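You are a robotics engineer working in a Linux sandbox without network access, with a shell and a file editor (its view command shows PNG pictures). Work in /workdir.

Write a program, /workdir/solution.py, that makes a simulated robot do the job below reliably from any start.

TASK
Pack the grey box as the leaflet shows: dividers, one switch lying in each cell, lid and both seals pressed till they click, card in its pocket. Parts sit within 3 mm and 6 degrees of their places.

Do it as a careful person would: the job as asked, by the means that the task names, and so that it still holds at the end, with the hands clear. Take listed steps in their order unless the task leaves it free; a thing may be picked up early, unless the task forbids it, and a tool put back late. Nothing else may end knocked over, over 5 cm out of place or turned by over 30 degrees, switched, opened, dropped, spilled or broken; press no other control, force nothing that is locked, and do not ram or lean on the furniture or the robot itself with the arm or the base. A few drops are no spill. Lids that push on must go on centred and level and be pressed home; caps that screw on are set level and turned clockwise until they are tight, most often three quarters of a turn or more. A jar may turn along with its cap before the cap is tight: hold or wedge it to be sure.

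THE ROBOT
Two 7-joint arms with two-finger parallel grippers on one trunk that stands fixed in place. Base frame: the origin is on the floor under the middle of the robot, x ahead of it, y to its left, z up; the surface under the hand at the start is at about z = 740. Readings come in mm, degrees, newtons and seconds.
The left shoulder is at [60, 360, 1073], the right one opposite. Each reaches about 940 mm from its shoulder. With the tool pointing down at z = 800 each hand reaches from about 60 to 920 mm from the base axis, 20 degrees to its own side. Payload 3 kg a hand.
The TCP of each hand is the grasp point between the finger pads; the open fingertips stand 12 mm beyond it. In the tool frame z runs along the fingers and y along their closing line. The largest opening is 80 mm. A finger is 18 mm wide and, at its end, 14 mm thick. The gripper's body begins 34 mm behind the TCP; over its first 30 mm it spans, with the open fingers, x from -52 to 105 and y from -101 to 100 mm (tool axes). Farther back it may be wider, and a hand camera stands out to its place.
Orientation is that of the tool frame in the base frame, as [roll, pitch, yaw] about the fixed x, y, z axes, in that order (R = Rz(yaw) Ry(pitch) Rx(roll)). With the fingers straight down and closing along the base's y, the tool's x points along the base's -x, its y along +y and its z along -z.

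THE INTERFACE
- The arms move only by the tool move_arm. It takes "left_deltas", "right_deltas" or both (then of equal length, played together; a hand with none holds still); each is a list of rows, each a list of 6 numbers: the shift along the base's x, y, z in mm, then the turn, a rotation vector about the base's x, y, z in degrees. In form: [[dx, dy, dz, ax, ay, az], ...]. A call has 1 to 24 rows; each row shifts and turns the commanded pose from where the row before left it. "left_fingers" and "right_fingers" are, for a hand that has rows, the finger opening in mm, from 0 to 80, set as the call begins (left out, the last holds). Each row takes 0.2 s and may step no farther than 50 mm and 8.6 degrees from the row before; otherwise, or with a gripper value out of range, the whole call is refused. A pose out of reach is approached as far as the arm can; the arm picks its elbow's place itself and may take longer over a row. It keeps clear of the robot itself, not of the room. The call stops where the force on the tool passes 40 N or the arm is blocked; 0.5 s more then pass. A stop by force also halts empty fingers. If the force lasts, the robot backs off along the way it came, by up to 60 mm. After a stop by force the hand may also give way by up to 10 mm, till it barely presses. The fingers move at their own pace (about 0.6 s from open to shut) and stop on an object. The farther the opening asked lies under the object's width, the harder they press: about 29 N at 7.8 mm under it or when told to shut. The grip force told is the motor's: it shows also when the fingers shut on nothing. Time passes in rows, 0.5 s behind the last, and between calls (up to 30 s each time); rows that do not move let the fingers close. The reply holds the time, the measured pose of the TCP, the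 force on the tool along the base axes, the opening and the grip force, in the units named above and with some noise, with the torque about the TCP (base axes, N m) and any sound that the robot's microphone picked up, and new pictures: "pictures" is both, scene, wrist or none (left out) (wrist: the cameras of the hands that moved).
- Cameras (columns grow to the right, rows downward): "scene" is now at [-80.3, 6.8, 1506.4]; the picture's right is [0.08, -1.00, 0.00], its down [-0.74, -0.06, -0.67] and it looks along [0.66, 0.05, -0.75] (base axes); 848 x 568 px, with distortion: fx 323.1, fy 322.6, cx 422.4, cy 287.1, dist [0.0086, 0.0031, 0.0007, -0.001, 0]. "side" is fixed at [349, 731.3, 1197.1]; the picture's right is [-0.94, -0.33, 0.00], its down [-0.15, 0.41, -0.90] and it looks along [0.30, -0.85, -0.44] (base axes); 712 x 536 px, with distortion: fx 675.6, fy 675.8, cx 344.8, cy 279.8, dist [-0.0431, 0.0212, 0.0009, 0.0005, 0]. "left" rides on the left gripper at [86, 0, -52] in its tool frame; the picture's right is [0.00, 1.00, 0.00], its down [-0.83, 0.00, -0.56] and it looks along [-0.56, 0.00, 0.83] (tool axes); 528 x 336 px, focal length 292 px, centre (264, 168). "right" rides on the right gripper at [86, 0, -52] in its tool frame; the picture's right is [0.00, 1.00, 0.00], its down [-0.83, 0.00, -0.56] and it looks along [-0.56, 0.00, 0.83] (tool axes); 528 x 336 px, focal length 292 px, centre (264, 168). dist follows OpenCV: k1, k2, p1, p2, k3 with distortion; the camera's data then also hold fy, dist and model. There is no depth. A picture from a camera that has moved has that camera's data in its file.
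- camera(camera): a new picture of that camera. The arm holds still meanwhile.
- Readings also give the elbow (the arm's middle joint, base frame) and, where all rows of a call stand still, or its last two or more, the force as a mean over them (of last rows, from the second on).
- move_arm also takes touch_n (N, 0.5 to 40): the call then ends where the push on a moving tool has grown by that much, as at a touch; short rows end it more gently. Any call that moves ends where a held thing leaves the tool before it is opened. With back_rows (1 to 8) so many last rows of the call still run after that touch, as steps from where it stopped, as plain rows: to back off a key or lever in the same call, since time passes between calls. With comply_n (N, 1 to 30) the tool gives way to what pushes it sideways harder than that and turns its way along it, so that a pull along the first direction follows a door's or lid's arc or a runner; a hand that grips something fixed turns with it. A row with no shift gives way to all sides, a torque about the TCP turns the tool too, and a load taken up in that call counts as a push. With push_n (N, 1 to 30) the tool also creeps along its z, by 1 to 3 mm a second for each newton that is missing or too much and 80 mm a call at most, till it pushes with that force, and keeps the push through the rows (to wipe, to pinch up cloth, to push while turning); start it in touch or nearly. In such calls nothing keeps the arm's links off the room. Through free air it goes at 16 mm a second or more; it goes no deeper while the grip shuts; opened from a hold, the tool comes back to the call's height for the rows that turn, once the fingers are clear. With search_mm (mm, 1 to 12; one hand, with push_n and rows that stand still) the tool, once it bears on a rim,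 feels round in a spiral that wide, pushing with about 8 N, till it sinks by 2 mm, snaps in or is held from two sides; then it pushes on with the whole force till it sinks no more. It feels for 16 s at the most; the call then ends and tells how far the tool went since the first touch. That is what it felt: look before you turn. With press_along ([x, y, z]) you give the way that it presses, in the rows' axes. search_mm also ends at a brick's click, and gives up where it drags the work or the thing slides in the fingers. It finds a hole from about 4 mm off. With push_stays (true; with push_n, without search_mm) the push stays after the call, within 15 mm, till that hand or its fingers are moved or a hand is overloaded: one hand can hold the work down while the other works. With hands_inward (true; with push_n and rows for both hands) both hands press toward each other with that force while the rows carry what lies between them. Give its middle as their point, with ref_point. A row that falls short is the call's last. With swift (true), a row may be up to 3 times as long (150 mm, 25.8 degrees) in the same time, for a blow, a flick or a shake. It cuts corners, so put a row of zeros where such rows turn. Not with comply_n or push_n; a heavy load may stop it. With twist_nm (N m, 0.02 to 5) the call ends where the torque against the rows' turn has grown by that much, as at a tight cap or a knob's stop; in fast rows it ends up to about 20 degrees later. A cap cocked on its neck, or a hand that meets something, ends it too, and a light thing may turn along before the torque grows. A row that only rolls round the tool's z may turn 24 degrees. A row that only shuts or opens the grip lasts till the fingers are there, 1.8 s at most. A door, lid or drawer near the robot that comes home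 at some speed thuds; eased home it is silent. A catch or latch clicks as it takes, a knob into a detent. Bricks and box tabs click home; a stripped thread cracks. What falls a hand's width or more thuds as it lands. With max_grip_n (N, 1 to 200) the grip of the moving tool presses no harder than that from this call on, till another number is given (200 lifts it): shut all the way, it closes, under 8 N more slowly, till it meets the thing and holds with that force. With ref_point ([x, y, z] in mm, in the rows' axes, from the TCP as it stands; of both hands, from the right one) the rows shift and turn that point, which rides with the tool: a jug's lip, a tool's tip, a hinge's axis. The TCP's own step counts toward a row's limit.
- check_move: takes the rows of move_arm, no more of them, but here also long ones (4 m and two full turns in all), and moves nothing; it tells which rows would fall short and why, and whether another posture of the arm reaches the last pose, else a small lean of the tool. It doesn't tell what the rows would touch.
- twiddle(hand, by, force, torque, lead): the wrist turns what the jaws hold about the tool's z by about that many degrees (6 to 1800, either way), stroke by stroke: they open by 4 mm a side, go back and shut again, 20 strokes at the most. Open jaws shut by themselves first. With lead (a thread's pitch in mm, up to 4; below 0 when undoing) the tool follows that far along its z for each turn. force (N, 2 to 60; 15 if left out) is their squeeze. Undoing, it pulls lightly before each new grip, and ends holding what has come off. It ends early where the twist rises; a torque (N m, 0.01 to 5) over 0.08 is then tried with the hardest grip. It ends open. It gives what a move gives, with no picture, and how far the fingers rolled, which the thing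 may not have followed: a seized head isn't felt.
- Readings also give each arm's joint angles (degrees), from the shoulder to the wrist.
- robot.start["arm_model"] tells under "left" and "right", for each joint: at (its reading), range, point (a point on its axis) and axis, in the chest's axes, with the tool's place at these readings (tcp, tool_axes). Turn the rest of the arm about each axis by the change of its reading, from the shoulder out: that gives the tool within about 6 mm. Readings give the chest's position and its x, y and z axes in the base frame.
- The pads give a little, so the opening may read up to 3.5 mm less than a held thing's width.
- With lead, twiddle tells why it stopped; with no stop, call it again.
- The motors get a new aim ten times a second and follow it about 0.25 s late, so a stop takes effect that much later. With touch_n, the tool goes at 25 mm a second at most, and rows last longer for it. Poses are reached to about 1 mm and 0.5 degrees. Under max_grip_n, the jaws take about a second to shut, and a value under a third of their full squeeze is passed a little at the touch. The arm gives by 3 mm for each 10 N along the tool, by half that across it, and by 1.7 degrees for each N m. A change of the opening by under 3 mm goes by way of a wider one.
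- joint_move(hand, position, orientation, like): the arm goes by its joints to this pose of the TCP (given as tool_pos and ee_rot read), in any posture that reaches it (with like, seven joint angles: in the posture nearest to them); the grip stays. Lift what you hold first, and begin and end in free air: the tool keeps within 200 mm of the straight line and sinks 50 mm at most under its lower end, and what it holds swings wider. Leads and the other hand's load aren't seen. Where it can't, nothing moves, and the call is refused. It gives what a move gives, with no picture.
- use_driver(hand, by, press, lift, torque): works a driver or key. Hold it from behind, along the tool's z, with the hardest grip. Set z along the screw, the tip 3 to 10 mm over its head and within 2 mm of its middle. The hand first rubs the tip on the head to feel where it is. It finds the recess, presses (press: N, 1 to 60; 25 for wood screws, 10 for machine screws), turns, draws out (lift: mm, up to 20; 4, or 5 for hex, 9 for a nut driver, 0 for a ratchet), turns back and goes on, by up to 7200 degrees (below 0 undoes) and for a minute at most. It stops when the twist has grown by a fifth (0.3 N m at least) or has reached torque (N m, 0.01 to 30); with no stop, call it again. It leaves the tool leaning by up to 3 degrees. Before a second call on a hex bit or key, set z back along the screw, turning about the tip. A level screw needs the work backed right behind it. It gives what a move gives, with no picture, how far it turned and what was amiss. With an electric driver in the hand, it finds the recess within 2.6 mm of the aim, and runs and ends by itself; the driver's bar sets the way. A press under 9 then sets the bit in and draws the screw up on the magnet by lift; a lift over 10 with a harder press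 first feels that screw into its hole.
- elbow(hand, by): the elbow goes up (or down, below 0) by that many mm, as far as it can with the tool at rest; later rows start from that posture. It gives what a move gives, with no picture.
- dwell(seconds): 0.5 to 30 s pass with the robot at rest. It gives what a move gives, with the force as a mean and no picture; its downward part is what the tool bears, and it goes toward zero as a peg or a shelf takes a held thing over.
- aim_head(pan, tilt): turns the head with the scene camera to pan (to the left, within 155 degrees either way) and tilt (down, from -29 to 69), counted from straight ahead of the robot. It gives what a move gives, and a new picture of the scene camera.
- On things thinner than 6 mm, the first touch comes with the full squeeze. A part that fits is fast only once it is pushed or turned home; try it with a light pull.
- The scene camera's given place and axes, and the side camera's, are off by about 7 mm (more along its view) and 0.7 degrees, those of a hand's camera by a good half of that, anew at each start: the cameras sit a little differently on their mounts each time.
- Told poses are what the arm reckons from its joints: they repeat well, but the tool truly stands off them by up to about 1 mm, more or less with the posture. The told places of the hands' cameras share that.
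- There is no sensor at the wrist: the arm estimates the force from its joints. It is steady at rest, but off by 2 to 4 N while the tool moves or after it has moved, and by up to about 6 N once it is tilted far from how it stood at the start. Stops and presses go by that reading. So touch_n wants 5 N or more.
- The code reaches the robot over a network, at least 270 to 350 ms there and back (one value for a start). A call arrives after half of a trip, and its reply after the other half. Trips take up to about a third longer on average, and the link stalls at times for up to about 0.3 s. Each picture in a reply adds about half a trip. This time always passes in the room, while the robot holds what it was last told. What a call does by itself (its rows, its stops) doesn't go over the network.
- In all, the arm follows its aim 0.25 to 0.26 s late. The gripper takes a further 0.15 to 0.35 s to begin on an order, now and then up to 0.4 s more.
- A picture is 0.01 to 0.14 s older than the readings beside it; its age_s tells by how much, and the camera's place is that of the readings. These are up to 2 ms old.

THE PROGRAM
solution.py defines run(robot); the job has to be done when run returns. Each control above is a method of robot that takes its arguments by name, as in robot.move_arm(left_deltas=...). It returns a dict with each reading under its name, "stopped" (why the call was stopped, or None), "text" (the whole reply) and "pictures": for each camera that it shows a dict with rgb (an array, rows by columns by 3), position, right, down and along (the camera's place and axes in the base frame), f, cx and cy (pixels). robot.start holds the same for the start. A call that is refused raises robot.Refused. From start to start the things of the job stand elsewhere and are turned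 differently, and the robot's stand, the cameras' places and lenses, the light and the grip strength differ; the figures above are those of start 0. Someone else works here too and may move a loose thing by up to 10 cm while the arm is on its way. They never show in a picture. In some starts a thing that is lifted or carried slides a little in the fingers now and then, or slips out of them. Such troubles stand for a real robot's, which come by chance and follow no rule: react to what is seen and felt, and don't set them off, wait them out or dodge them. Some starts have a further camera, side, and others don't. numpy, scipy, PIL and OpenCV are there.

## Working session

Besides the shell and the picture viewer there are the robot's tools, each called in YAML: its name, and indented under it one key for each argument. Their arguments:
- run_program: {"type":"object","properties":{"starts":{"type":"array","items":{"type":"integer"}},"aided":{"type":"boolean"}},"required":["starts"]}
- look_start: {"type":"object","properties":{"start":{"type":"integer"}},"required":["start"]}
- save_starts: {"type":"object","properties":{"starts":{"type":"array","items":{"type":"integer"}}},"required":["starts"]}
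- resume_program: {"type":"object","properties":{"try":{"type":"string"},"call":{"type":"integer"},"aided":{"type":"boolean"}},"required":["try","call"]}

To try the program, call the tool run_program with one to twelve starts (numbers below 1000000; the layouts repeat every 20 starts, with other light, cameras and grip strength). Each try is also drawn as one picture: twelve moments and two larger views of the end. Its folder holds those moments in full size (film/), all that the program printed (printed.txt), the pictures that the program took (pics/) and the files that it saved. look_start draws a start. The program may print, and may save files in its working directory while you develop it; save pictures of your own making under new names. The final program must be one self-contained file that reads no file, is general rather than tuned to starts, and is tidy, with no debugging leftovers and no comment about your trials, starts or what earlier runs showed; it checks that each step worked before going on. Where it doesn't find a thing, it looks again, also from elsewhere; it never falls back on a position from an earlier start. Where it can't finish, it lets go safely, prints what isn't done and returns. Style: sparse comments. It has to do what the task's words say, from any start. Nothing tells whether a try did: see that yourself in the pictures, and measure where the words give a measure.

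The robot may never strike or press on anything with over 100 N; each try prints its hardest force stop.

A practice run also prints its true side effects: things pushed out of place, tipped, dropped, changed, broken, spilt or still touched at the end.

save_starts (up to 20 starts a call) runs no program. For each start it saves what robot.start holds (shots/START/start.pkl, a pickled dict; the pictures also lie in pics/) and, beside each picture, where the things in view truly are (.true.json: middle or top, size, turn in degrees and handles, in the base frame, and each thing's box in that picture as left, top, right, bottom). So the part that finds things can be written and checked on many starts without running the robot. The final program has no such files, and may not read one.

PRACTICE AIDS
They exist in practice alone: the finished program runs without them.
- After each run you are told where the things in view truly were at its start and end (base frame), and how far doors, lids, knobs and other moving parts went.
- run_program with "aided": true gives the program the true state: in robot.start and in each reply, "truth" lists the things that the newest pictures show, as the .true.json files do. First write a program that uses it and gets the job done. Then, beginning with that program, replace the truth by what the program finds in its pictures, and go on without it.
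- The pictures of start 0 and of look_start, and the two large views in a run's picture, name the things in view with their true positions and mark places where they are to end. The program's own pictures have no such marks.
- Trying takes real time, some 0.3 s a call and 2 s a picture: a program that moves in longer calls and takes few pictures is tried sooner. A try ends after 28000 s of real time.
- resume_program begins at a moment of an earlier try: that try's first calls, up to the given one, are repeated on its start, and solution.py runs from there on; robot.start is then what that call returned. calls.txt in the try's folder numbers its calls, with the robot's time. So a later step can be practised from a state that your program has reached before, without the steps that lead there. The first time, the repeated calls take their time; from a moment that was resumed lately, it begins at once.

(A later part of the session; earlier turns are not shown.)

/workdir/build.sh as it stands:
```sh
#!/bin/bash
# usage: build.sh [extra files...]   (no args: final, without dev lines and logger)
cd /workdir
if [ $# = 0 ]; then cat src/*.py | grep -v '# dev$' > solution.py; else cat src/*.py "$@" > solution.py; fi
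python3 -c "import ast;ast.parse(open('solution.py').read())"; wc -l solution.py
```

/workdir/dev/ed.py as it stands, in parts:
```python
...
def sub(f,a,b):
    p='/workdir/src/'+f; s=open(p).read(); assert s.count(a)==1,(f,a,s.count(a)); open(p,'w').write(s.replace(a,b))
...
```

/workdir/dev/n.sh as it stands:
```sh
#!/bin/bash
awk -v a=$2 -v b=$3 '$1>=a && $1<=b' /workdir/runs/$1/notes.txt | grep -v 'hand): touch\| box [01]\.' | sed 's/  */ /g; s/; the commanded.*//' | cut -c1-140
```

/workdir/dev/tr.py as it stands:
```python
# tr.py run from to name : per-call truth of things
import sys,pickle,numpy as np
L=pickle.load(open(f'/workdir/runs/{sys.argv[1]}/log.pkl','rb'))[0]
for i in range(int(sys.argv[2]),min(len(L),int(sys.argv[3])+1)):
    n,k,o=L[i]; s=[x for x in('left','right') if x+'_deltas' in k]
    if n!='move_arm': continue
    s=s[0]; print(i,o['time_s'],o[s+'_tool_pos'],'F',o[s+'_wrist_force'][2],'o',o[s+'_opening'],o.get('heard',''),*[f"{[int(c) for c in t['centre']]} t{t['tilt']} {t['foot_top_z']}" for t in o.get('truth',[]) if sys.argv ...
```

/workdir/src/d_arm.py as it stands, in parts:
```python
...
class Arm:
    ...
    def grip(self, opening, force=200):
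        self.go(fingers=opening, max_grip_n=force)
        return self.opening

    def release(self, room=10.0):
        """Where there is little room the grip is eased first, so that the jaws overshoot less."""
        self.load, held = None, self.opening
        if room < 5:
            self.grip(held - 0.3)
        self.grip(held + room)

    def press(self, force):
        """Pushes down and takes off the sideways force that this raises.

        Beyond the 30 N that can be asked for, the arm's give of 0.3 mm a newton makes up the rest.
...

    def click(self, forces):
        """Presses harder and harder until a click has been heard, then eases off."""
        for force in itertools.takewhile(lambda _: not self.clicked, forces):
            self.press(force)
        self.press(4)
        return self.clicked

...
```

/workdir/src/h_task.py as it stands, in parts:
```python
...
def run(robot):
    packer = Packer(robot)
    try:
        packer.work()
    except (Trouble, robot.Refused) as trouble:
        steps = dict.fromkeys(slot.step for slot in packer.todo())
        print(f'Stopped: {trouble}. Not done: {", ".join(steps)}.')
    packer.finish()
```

```bash
cd /workdir && dev/n.sh 060_start101 236 296 | head -60; cd dev; python3 tr.py 060_start101 248 280 lid | cut -c1-130; python3 score.py 060 | cut -c1-200
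```

```text
236 box 3.00 0.92 1229 [-0. -0.17 -0.24 0.02 -0.01 0. ]
237 track lid 0.90 275 [ 0.04 -1.83 1.47 0.14 -0.13 -0.09]
241 grip 9.50 [-0.9 0. 2.6]
243 MOVE pack 1.14 right [ 0. 0. 33.6 0. 0. 180. ]
244 held lid 0.88 100 [ 1.07 -0.34 -0.13 0.04 0.02 -0.14] 9.50
249 gap 4.64
250 press 7 [645.1 -75.8 797.3] [-1.6 -2.5 6.9] False
252 press 20 [645.5 -75.6 797.2] [-3.9 -4.8 18.2] False
254 !! {'heard': 'snap'}
254 press 27 [645.3 -75.9 796.3] [-3.5 -4.1 22.8] True
255 press 4 [644. -76.2 796.1] [2. 0.7 3.3] True
256 !! stopped in row 1 (right hand): the force on the tool passed its limit at 40 N (the readings are from after the stop)
256 TROUBLE stopped in row 1 (right hand): the force on the tool passed its limit at 40 N (the readings are from after the stop)
259 box 3.00 0.27 3148 [ 4.89 -6.46 0.22 -0.02 0.01 0.17]
259 located lid 1 0.95 [ -0.38 -0.78 33.51 0.06 -0.09 -179.82]
262 box 3.00 0.75 400 [-0.85 1.38 -0.07 -0. -0. 0.17]
262 track switch 0.00 0 [0. 0. 0. 0. 0. 0.]
262 ADMIT switch [0. 0. 0. 0. 0. 0.]
262 track switch 0.00 0 [0. 0. 0. 0. 0. 0.]
262 ADMIT switch [ 0. -0. 0. 0. 0. 0.]
262 track switch 0.00 0 [0. 0. 0. 0. 0. 0.]
262 ADMIT switch [0. 0. 0. 0. 0. 0.]
262 track switch 0.00 0 [0. 0. 0. 0. 0. 0.]
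262 ADMIT switch [0. 0. 0. 0. 0. 0.]
262 track switch 0.00 0 [0. 0. 0. 0. 0. 0.]
262 ADMIT switch [0. 0. 0. 0. 0. 0.]
262 track switch 0.00 0 [0. 0. 0. 0. 0. 0.]
262 ADMIT switch [0. 0. 0. 0. 0. 0.]
262 PLAN lid pack 2.26 right [644.22 -76.77 93.45] [ 0. 0. 180.] hold 9.80 0.00 0.00
264 track lid 0.95 273 [-0.25 0. 0.01 0.05 0.04 0.01]
268 grip 9.50 [-1.5 0.1 1.9]
270 MOVE pack 1.14 right [ 0. 0. 33.6 0. 0. 180. ]
271 held lid 0.89 104 [-0.65 0.05 -0.03 0.21 0.06 0.03] 9.50
272 held lid 0.92 104 [-0.15 0.05 -0. 0.05 -0.02 -0.02] 9.50
273 held lid 0.90 104 [ 0.02 -0.02 -0. -0.02 -0. -0.03] 9.50
274 held lid 0.91 104 [-0.01 0. -0. 0. -0.01 -0.02] 9.50
275 held lid 0.93 104 [-0.01 0.01 -0. 0.01 0. -0.02] 9.50
276 held lid 0.88 104 [ 0. -0.03 0. -0.02 -0. -0.01] 9.50
276 TROUBLE a lid does not go in
277 MOVE set down 5.64 right [450. 55. 740. 0. 0. 93.45]
278 held lid 0.88 103 [ 0. 0.02 -0.05 -0.03 -0.04 -0.09] 9.50
279 feel True [ 0.38 0.6 8.84 -0.01 -0.2 0.51] [-0.3 0.6 -1.7]
285 located lid 1 0.98 [-142.15 -185.59 33.62 -0.03 0.14 179.97]
289 box 3.00 0.01 3217 [-0.97 1.21 -0.03 0. -0. -0.2 ]
290 box 3.00 0.01 1231 [-0.28 1.78 -0.06 0. -0. -0.13]
295 TROUBLE the box was not found
248 552.7 [644.6, -76.7, 805.9] F 1.9 o 9.5  [644, -77, 796] t0 [783.0, 809.0]
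249 553.9 [644.9, -76.2, 801.0] F 2.6 o 9.5  [645, -76, 791] t0 [778.0, 804.0]
250 556.0 [645.1, -75.8, 797.3] F 6.9 o 9.5  [645, -76, 787] t0 [775.0, 800.0]
251 558.1 [645.5, -75.7, 797.2] F 18.6 o 9.5  [645, -76, 787] t0 [775.0, 800.0]
252 559.8 [645.5, -75.6, 797.2] F 18.2 o 9.5  [645, -76, 787] t0 [775.0, 800.0]
253 561.8 [645.8, -75.6, 797.2] F 25.9 o 9.5  [646, -76, 787] t0 [774.0, 800.0]
254 563.4 [645.3, -75.9, 796.3] F 22.8 o 9.5 snap [645, -76, 786] t0 [774.0, 799.0]
255 565.5 [644.0, -76.2, 796.1] F 3.3 o 9.5  [644, -76, 786] t0 [774.0, 799.0]
256 566.8 [643.4, -77.0, 795.5] F 2.9 o 21.6  [644, -76, 786] t0 [774.0, 799.0]
257 571.1 [625.5, -76.5, 877.6] F 1.7 o 79.9  [644, -76, 786] t0 [774.0, 799.0]
258 575.0 [639.4, -94.6, 878.0] F 2.0 o 79.9  [644, -76, 786] t0 [774.0, 799.0]
259 578.7 [660.4, -85.6, 877.9] F 1.4 o 79.9  [644, -76, 786] t0 [774.0, 799.0]
260 585.4 [626.3, -76.4, 878.1] F 0.6 o 79.9  [644, -76, 786] t0 [774.0, 799.0]
261 589.1 [640.4, -93.9, 878.1] F 1.4 o 79.9  [644, -76, 786] t0 [774.0, 799.0]
262 592.9 [661.1, -85.0, 878.2] F 1.9 o 79.9  [644, -76, 786] t0 [774.0, 799.0]
264 596.6 [644.2, -75.6, 866.7] F 1.5 o 79.9  [644, -76, 786] t0 [774.0, 799.0]
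265 599.2 [644.4, -75.8, 841.6] F 0.3 o 19.6  [644, -76, 786] t0 [774.0, 799.0]
266 601.3 [644.5, -75.5, 811.7] F 0.6 o 19.6  [644, -76, 786] t0 [774.0, 799.0]
267 602.7 [644.8, -76.4, 797.2] F 1.4 o 19.6  [644, -76, 786] t0 [774.0, 799.0]
268 604.3 [644.6, -76.4, 797.2] F 1.9 o 9.5  [644, -76, 786] t0 [774.0, 799.0]
269 606.6 [644.5, -77.1, 837.1] F -2.4 o 9.5  [644, -77, 826] t0 [813.0, 839.0]
271 609.4 [533.7, -75.8, 825.4] F -3.1 o 9.5  [534, -76, 815] t0 [802.0, 828.0]
272 611.6 [533.9, -75.7, 825.1] F -2.7 o 9.5  [534, -75, 814] t0 [802.0, 827.0]
273 613.7 [534.0, -75.8, 825.2] F -1.7 o 9.5  [534, -76, 815] t0 [802.0, 827.0]
274 615.8 [534.0, -75.8, 824.8] F -2.5 o 9.5  [534, -76, 814] t0 [801.0, 827.0]
275 618.0 [534.0, -76.0, 825.2] F -2.9 o 9.5  [534, -76, 814] t0 [802.0, 827.0]
276 620.2 [534.3, -75.9, 825.2] F -2.2 o 9.5  [534, -76, 815] t0 [802.0, 827.0]
278 624.9 [449.7, 54.8, 818.5] F -2.4 o 9.5  [450, 55, 808] t0 [795.0, 821.0]
279 627.5 [450.5, 55.4, 797.1] F -1.7 o 9.5  [450, 55, 786] t0 [774.0, 799.0]
280 629.1 [450.6, 55.4, 797.2] F 1.4 o 19.6  [450, 55, 786] t0 [774.0, 799.0]
== 060_start100 332 calls
  done 13 clicks 0 detours 0
  switches x [-0.8  0.7  1.9 -0.3 -0.2 -0.8] y [-0.7 -1.  -0.1  1.  -1.1  1.2] yaw [1. 0. 0. 0. 0. 0.] tilt 0.0
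  slide 103 finished switch [ 0.7 -0.7  2.5 -1. ] z 78 ['pictures']
  slide 152 finished switch [0.4 0.1 0.8 3.3] z 78 ['pictures']
  slide 170 finished switch [-0.8  1.  -0.  -3.5] z 78 ['pictures']
  slide 188 finished switch [-2.6  2.5  5.6 16. ] z 78 ['pictures']
  slide 190 finished switch [ -0.7  -2.1  -0.7 -33.4] z 82 ['pictures']
  slide 205 finished switch [ 1.8  0.7  0.5 -1.3] z 91 []
  slide 76 long divider [-0.1 -0.7  3.4  1. ] z 83 ['pictures']
  slide 228 finished switch [-1.1  1.6 -0.1  1.5] z 78 ['pictures']
  slide 249 yellow box lid [0.3 0.  2.  0.6] z 86 ['pictures']
  slide 300 red push seal [-0.7  1.8  0.2 -1.3] z 81 ['pictures']
== 060_start101 461 calls
  done 9 clicks 0 detours 0
  switches x [0.6 0.3 0.4 0.5 0.3 0.7] y [ 0.3  1.3 -0.2  0.2 -0.3  0.6] yaw [-1.  2.  0.  0.  0. -1.] tilt 0.0
  slide 152 finished switch [-0.7 -0.4  0.5  3.5] z 78 ['pictures']
== 060_start102 349 calls
  done 13 clicks 0 detours 0
  switches x [ 1.2 -1.1  0.5  0.9  0.6 -0.8] y [ 0.7 -1.   1.  -1.5  1.5  0.3] yaw [ 2. -1. -0. -0. -0. -0.] tilt 0.0
  slide 53 short divider [ 1.1 -0.   3.5  4. ] z 82 ['pictures']
  slide 71 short divider [ 0.1 -0.2 -1.4 -4.5] z 32 ['push_n', 'press_along']
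  slide 142 finished switch [-0.   0.1  0.4 -3.4] z 78 ['pictures']
  slide 160 finished switch [ 0.6  0.2 -0.4 -4. ] z 77 ['pictures']
  slide 196 finished switch [-0.2 -0.3 -0.4 -5.7] z 77 ['pictures']
  slide 214 finished switch [-0.6 -0.7 -0.8 -3.4] z 77 ['pictures']
  slide 26 short divider [-0.3  1.9  1.4  1.8] z 82 ['pictures']
  slide 37 short divider [-0.3 -0.1 -1.  -3.3] z 35 ['touch_n']
== 060_start103 337 calls
  done 13 clicks 0 detours 0
  switches x [ 0.3 -0.3  0.3  0.7  1.   0. ] y [0.8 0.2 0.2 0.8 0.2 0.8] yaw [0. 0. 0. 1. 0. 0.] tilt 0.0
  slide 106 finished switch [-0.2  0.3 -0.1 -3.3] z 76 ['pictures']
  slide 155 finished switch [ 0.3 -0.9 -0.5  3.4] z 77 ['pictures']
== 060_start92 397 calls
  done 13 clicks 0 detours 0
  switches x [-0.5 -0.8 -0.1  0.2 -0.5  0.9] y [-1.  -0.7 -0.5 -1.2 -0.5 -0. ] yaw [ 2. -0.  1. -0. -0.  1.] tilt 0.0
  slide 109 short divider [  1.1  -1.3  -0.2 -40.1] z 82 []
  slide 68 short divider [ -0.3   0.1  -2.1 -44.7] z 52 ['touch_n']
  slide 93 short divider [  -0.5   -0.4    0.1 -142. ] z 182 []
  slide 283 finished switch [ 0.4 -0.3 -0.1 -4. ] z 78 ['pictures']
== 060_start93 328 calls
  done 13 clicks 0 detours 0
  switches x [0.3 0.6 0.4 0.4 0.2 1.3] y [-1.2 -0.4 -0.8 -1.7  0.3 -0.4] yaw [1. 3. 1. 0. 4. 1.] tilt 0.0
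  slide 160 finished switch [-0.9 -1.   0.2  4.1] z 78 ['pictures']
  slide 206 finished switch [ 0.2  0.1 -0.3  6.1] z 78 ['pictures']
  slide 224 finished switch [-1.2 -0.3 -0.2  3.7] z 78 ['pictures']
== 060_start94 354 calls
  done 13 clicks 0 detours 0
  switches x [0.7 1.  0.3 0.7 0.  0.3] y [-1.2 -0.2 -0.2  0.2 -0.8  0.2] yaw [0. 0. 1. 0. 0. 2.] tilt 0.0
  slide 108 finished switch [-0.3  0.6  0.3 -3.1] z 78 ['pictures']
  slide 188 finished switch [ 0.6 -0.5 -0.2  3.9] z 78 ['pictures']
  slide 221 finished switch [-0.4  0.3  0.9 -3.3] z 78 ['pictures']
== 060_start95 365 calls
  done 14 clicks 0 detours 0
  switches x [-0.1  0.3 -0.4  0.6 -0.1 -0.7] y [-2.1 -0.9 -0.2 -1.8 -0.6 -0.4] yaw [ 1.  1. -0. -0. -0.  2.] tilt 0.0
  slide 103 finished switch [ 1.7  0.9  0.1 -5.5] z 77 ['pictures']
  slide 139 finished switch [ 1.3  0.5 -0.1 -4.1] z 78 ['pictures']
== 060_start96 356 calls
  done 13 clicks 0 detours 0
  switches x [0.7 0.7 0.3 1.3 1.  1. ] y [ 0.2 -0.2 -0.2 -0.8 -0.8 -1.2] yaw [0. 1. 3. 1. 1. 1.] tilt 0.0
  slide 81 short divider [ 0.4  0.2 -0.1 11.7] z 138 ['pictures']
  slide 83 short divider [ -0.5  -0.1   0.2 -29.8] z 84 ['pictures']
  slide 170 finished switch [ 0.5 -0.2 -0.3  4.2] z 76 ['pictures']
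  slide 219 finished switch [ 0.   0.4  0.5 -3.8] z 78 ['pictures']
  slide 256 finished switch [-0.1  0.2 -0.5  5.8] z 77 ['pictures']
  slide 67 short divider [  0.5   0.3   0.  -72.9] z 159 []
  slide 199 finished switch [ 1.1  0.3 -0.2  4.3] z 78 ['pictures']
  slide 283 yellow box lid [-0.5 -0.   2.9  0. ] z 66 ['touch_n']
== 060_start97 343 calls
  done 13 clicks 0 detours 0
  switches x [0.6 0.3 0.6 0.9 0.9 0.3] y [ 0.2 -0.4 -0.3 -1.1 -0.6  0.1] yaw [-0. -0.  1.  1. -0.  2.] tilt 0.0
  slide 103 finished switch [-0.2 -1.   2.1  0.1] z 77 ['pictures']
  slide 190 finished switch [ 0.8 -0.2  0.4  3.2] z 77 ['pictures']
  slide 217 finished switch [ 0.  -1.2  0.   5.9] z 78 ['pictures']
  slide 26 short divider [0.6 0.3 2.1 3.1] z 82 ['pictures']
  slide 141 finished switch [-0.4 -0.2  0.1  2.7] z 78 ['pictures']
  slide 240 yellow box lid [ 0.5 -0.8  4.4  0. ] z 84 ['pictures']
== 060_start98 295 calls
  done 13 clicks 0 detours 0
  switches x [-0.6  0.1  0.1 -0.3  0.4 -0.3] y [-0.3  0.9 -0.6 -0.4 -0.7 -1.9] yaw [1. 1. 0. 1. 0. 0.] tilt 0.0
  slide 122 finished switch [ 0.5  0.9  1.5 -3.1] z 33 ['max_grip_n', 'left_fingers']
== 060_start99 329 calls
  done 13 clicks 0 detours 0
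  switches x [-0.6  0.2  0.7 -0.6  0.5  0.7] y [-1.3 -1.   0.4 -0.5 -1.3 -1. ] yaw [1. 1. 1. 2. 0. 1.] tilt 0.0
  slide 175 finished switch [ 0.3 -0.4  0.4  5.7] z 78 []
  slide 137 finished switch [ 0.6 -0.4  0.2 -3.3] z 77 ['pictures']
  slide 155 finished switch [ 1.  -0.2 -0.   2.5] z 76 ['pictures']
  slide 316 pink kanban card [-0.4 -0.5  3.3 -0.1] z 103 ['pictures']
```

```bash
cd /workdir/dev && cat > e1.py <<'E'
from ed import *
sub('d_arm.py',"""            self.grip(held - 0.3)
        self.grip(held + room)
""","""            self.grip(held - 0.3)
        with suppress(Trouble):
            self.grip(held + room)
        if self.opening < held + room / 2:
            self.grip(held + room)
""")
sub('d_arm.py',"""forces):
            self.press(force)
""","""forces):
            with suppress(Trouble):
                self.press(force)
""")
sub('h_task.py',"except (Trouble, robot.Refused) as trouble:","except Exception as trouble:")
E
python3 e1.py; cd ..; grep -h -B3 "passed its limit" runs/0[56]*/notes.txt | cut -c1-110 | head -40; echo; dev/n.sh 060_start93 140 150; dev/n.sh 060_start94 117 127; dev/n.sh 060_start102 52 66
```

```text
254    !!  {'heard': 'snap'}
254    press 27 [645.3 -75.9 796.3] [-3.5 -4.1 22.8] True
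255    press 4 [644.  -76.2 796.1] [2.  0.7 3.3] True
256    !! stopped in row 1 (right hand): the force on the tool passed its limit at 40 N (the readings are from
256 TROUBLE stopped in row 1 (right hand): the force on the tool passed its limit at 40 N (the readings are fr

140 PLAN switch pack 10.26 left [824.45 154.15 -9.77] [64.33 28.25 0. ] hold 7.40 0.00 10.00
142 track switch 0.87 170 [ 0.9 -0.33 0.41 -0.1 0.14 0.86]
146 grip 0.00 [ 0.8 1.5 -0.4]
148 TROUBLE the fingers missed a switch
117 box 3.00 0.92 1229 [ 0.09 -0.04 0.04 -0.01 -0.01 0.05]
117 DONE switch
117 track switch 0.91 106 [ 0.06 0.51 -0.13 -0.08 0.06 1.09]
117 ADMIT switch [ 0.06 0.51 -0.13 -0.08 0.06 1.09]
117 PLAN switch pack 2.54 left [546.97 178.44 59.43] [64.33 28.25 0. ] hold 7.40 0.00 0.00
119 track switch 0.90 171 [ 0.38 0.91 -0.17 -0.14 -0.02 0.56]
123 grip 0.00 [-1.5 -0.8 -0.2]
125 TROUBLE the fingers missed a switch
52 MOVE pack 1.16 left [-32.17 0. 4. 0. 0. 90. ]
53 held short divider 0.97 82 [-0.1 0.07 0.02 -0.08 0. 0.16] 2.30
64 feel True [-0.36 0.09 22.77 0.28 -0.16 -0.44] [-1.4 1.5 0.4]
64 gap 19.77
65 box 4 0.91 715 [-1.18 0.42 -0.39 -0.06 -0.07 -0.46]
65 TROUBLE a divider may have swung in the fingers, where the camera sees only its edge
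66 MOVE set down 5.22 left [475. -20. 740. 0. 0. -89.12]
```

```bash
cd /workdir/dev && python3 tr.py 060_start93 142 147 switch | cut -c1-150; python3 tr.py 060_start94 119 124 switch | cut -c1-150; dev/n.sh 2>/dev/null; cd ..; dev/n.sh 060_start93 149 156 | grep located; dev/n.sh 060_start94 126 133 | grep "located\|PLAN"; ./build.sh dev/logger.py; cp -r src dev/src_060
```

```text
142 294.6 [825.1, 147.2, 834.6] F 0.7 o 80.1  [825, 153, 751] t0 [740.0, 762.0]
143 296.5 [830.2, 146.2, 810.5] F 0.1 o 16.8 
144 298.6 [834.4, 145.7, 780.9] F 0.8 o 16.8 
145 300.1 [837.7, 145.1, 767.4] F -0.1 o 16.8 
146 301.6 [837.7, 145.2, 767.2] F -0.4 o 0.0 
147 303.0 [837.7, 145.2, 767.2] F -0.5 o 17.1 
119 270.5 [559.3, 189.7, 837.9] F -0.5 o 79.8  [547, 179, 751] t0 [740.0, 762.0]
120 273.0 [558.1, 190.7, 812.4] F 0.2 o 17.7 
121 275.0 [559.1, 190.3, 781.9] F 1.6 o 17.7 
122 276.4 [558.5, 189.9, 767.8] F -0.3 o 17.7 
123 277.9 [558.7, 189.9, 767.9] F -0.2 o 0.0 
124 279.3 [558.7, 189.9, 767.9] F 0.0 o 17.0 
151 located switch 1.24 0.86 [-146.79 129.18 -0.13 -0.52 0.01 73.69]
128 located switch 1.22 0.86 [-191.29 -23.24 0.06 -0.75 -1.06 146.22]
128 PLAN switch pack 3.42 left [323.43 31.78 122.87] [ 0. 28.25 0. ] hold 7.40 0.00 0.00
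1906 solution.py
```

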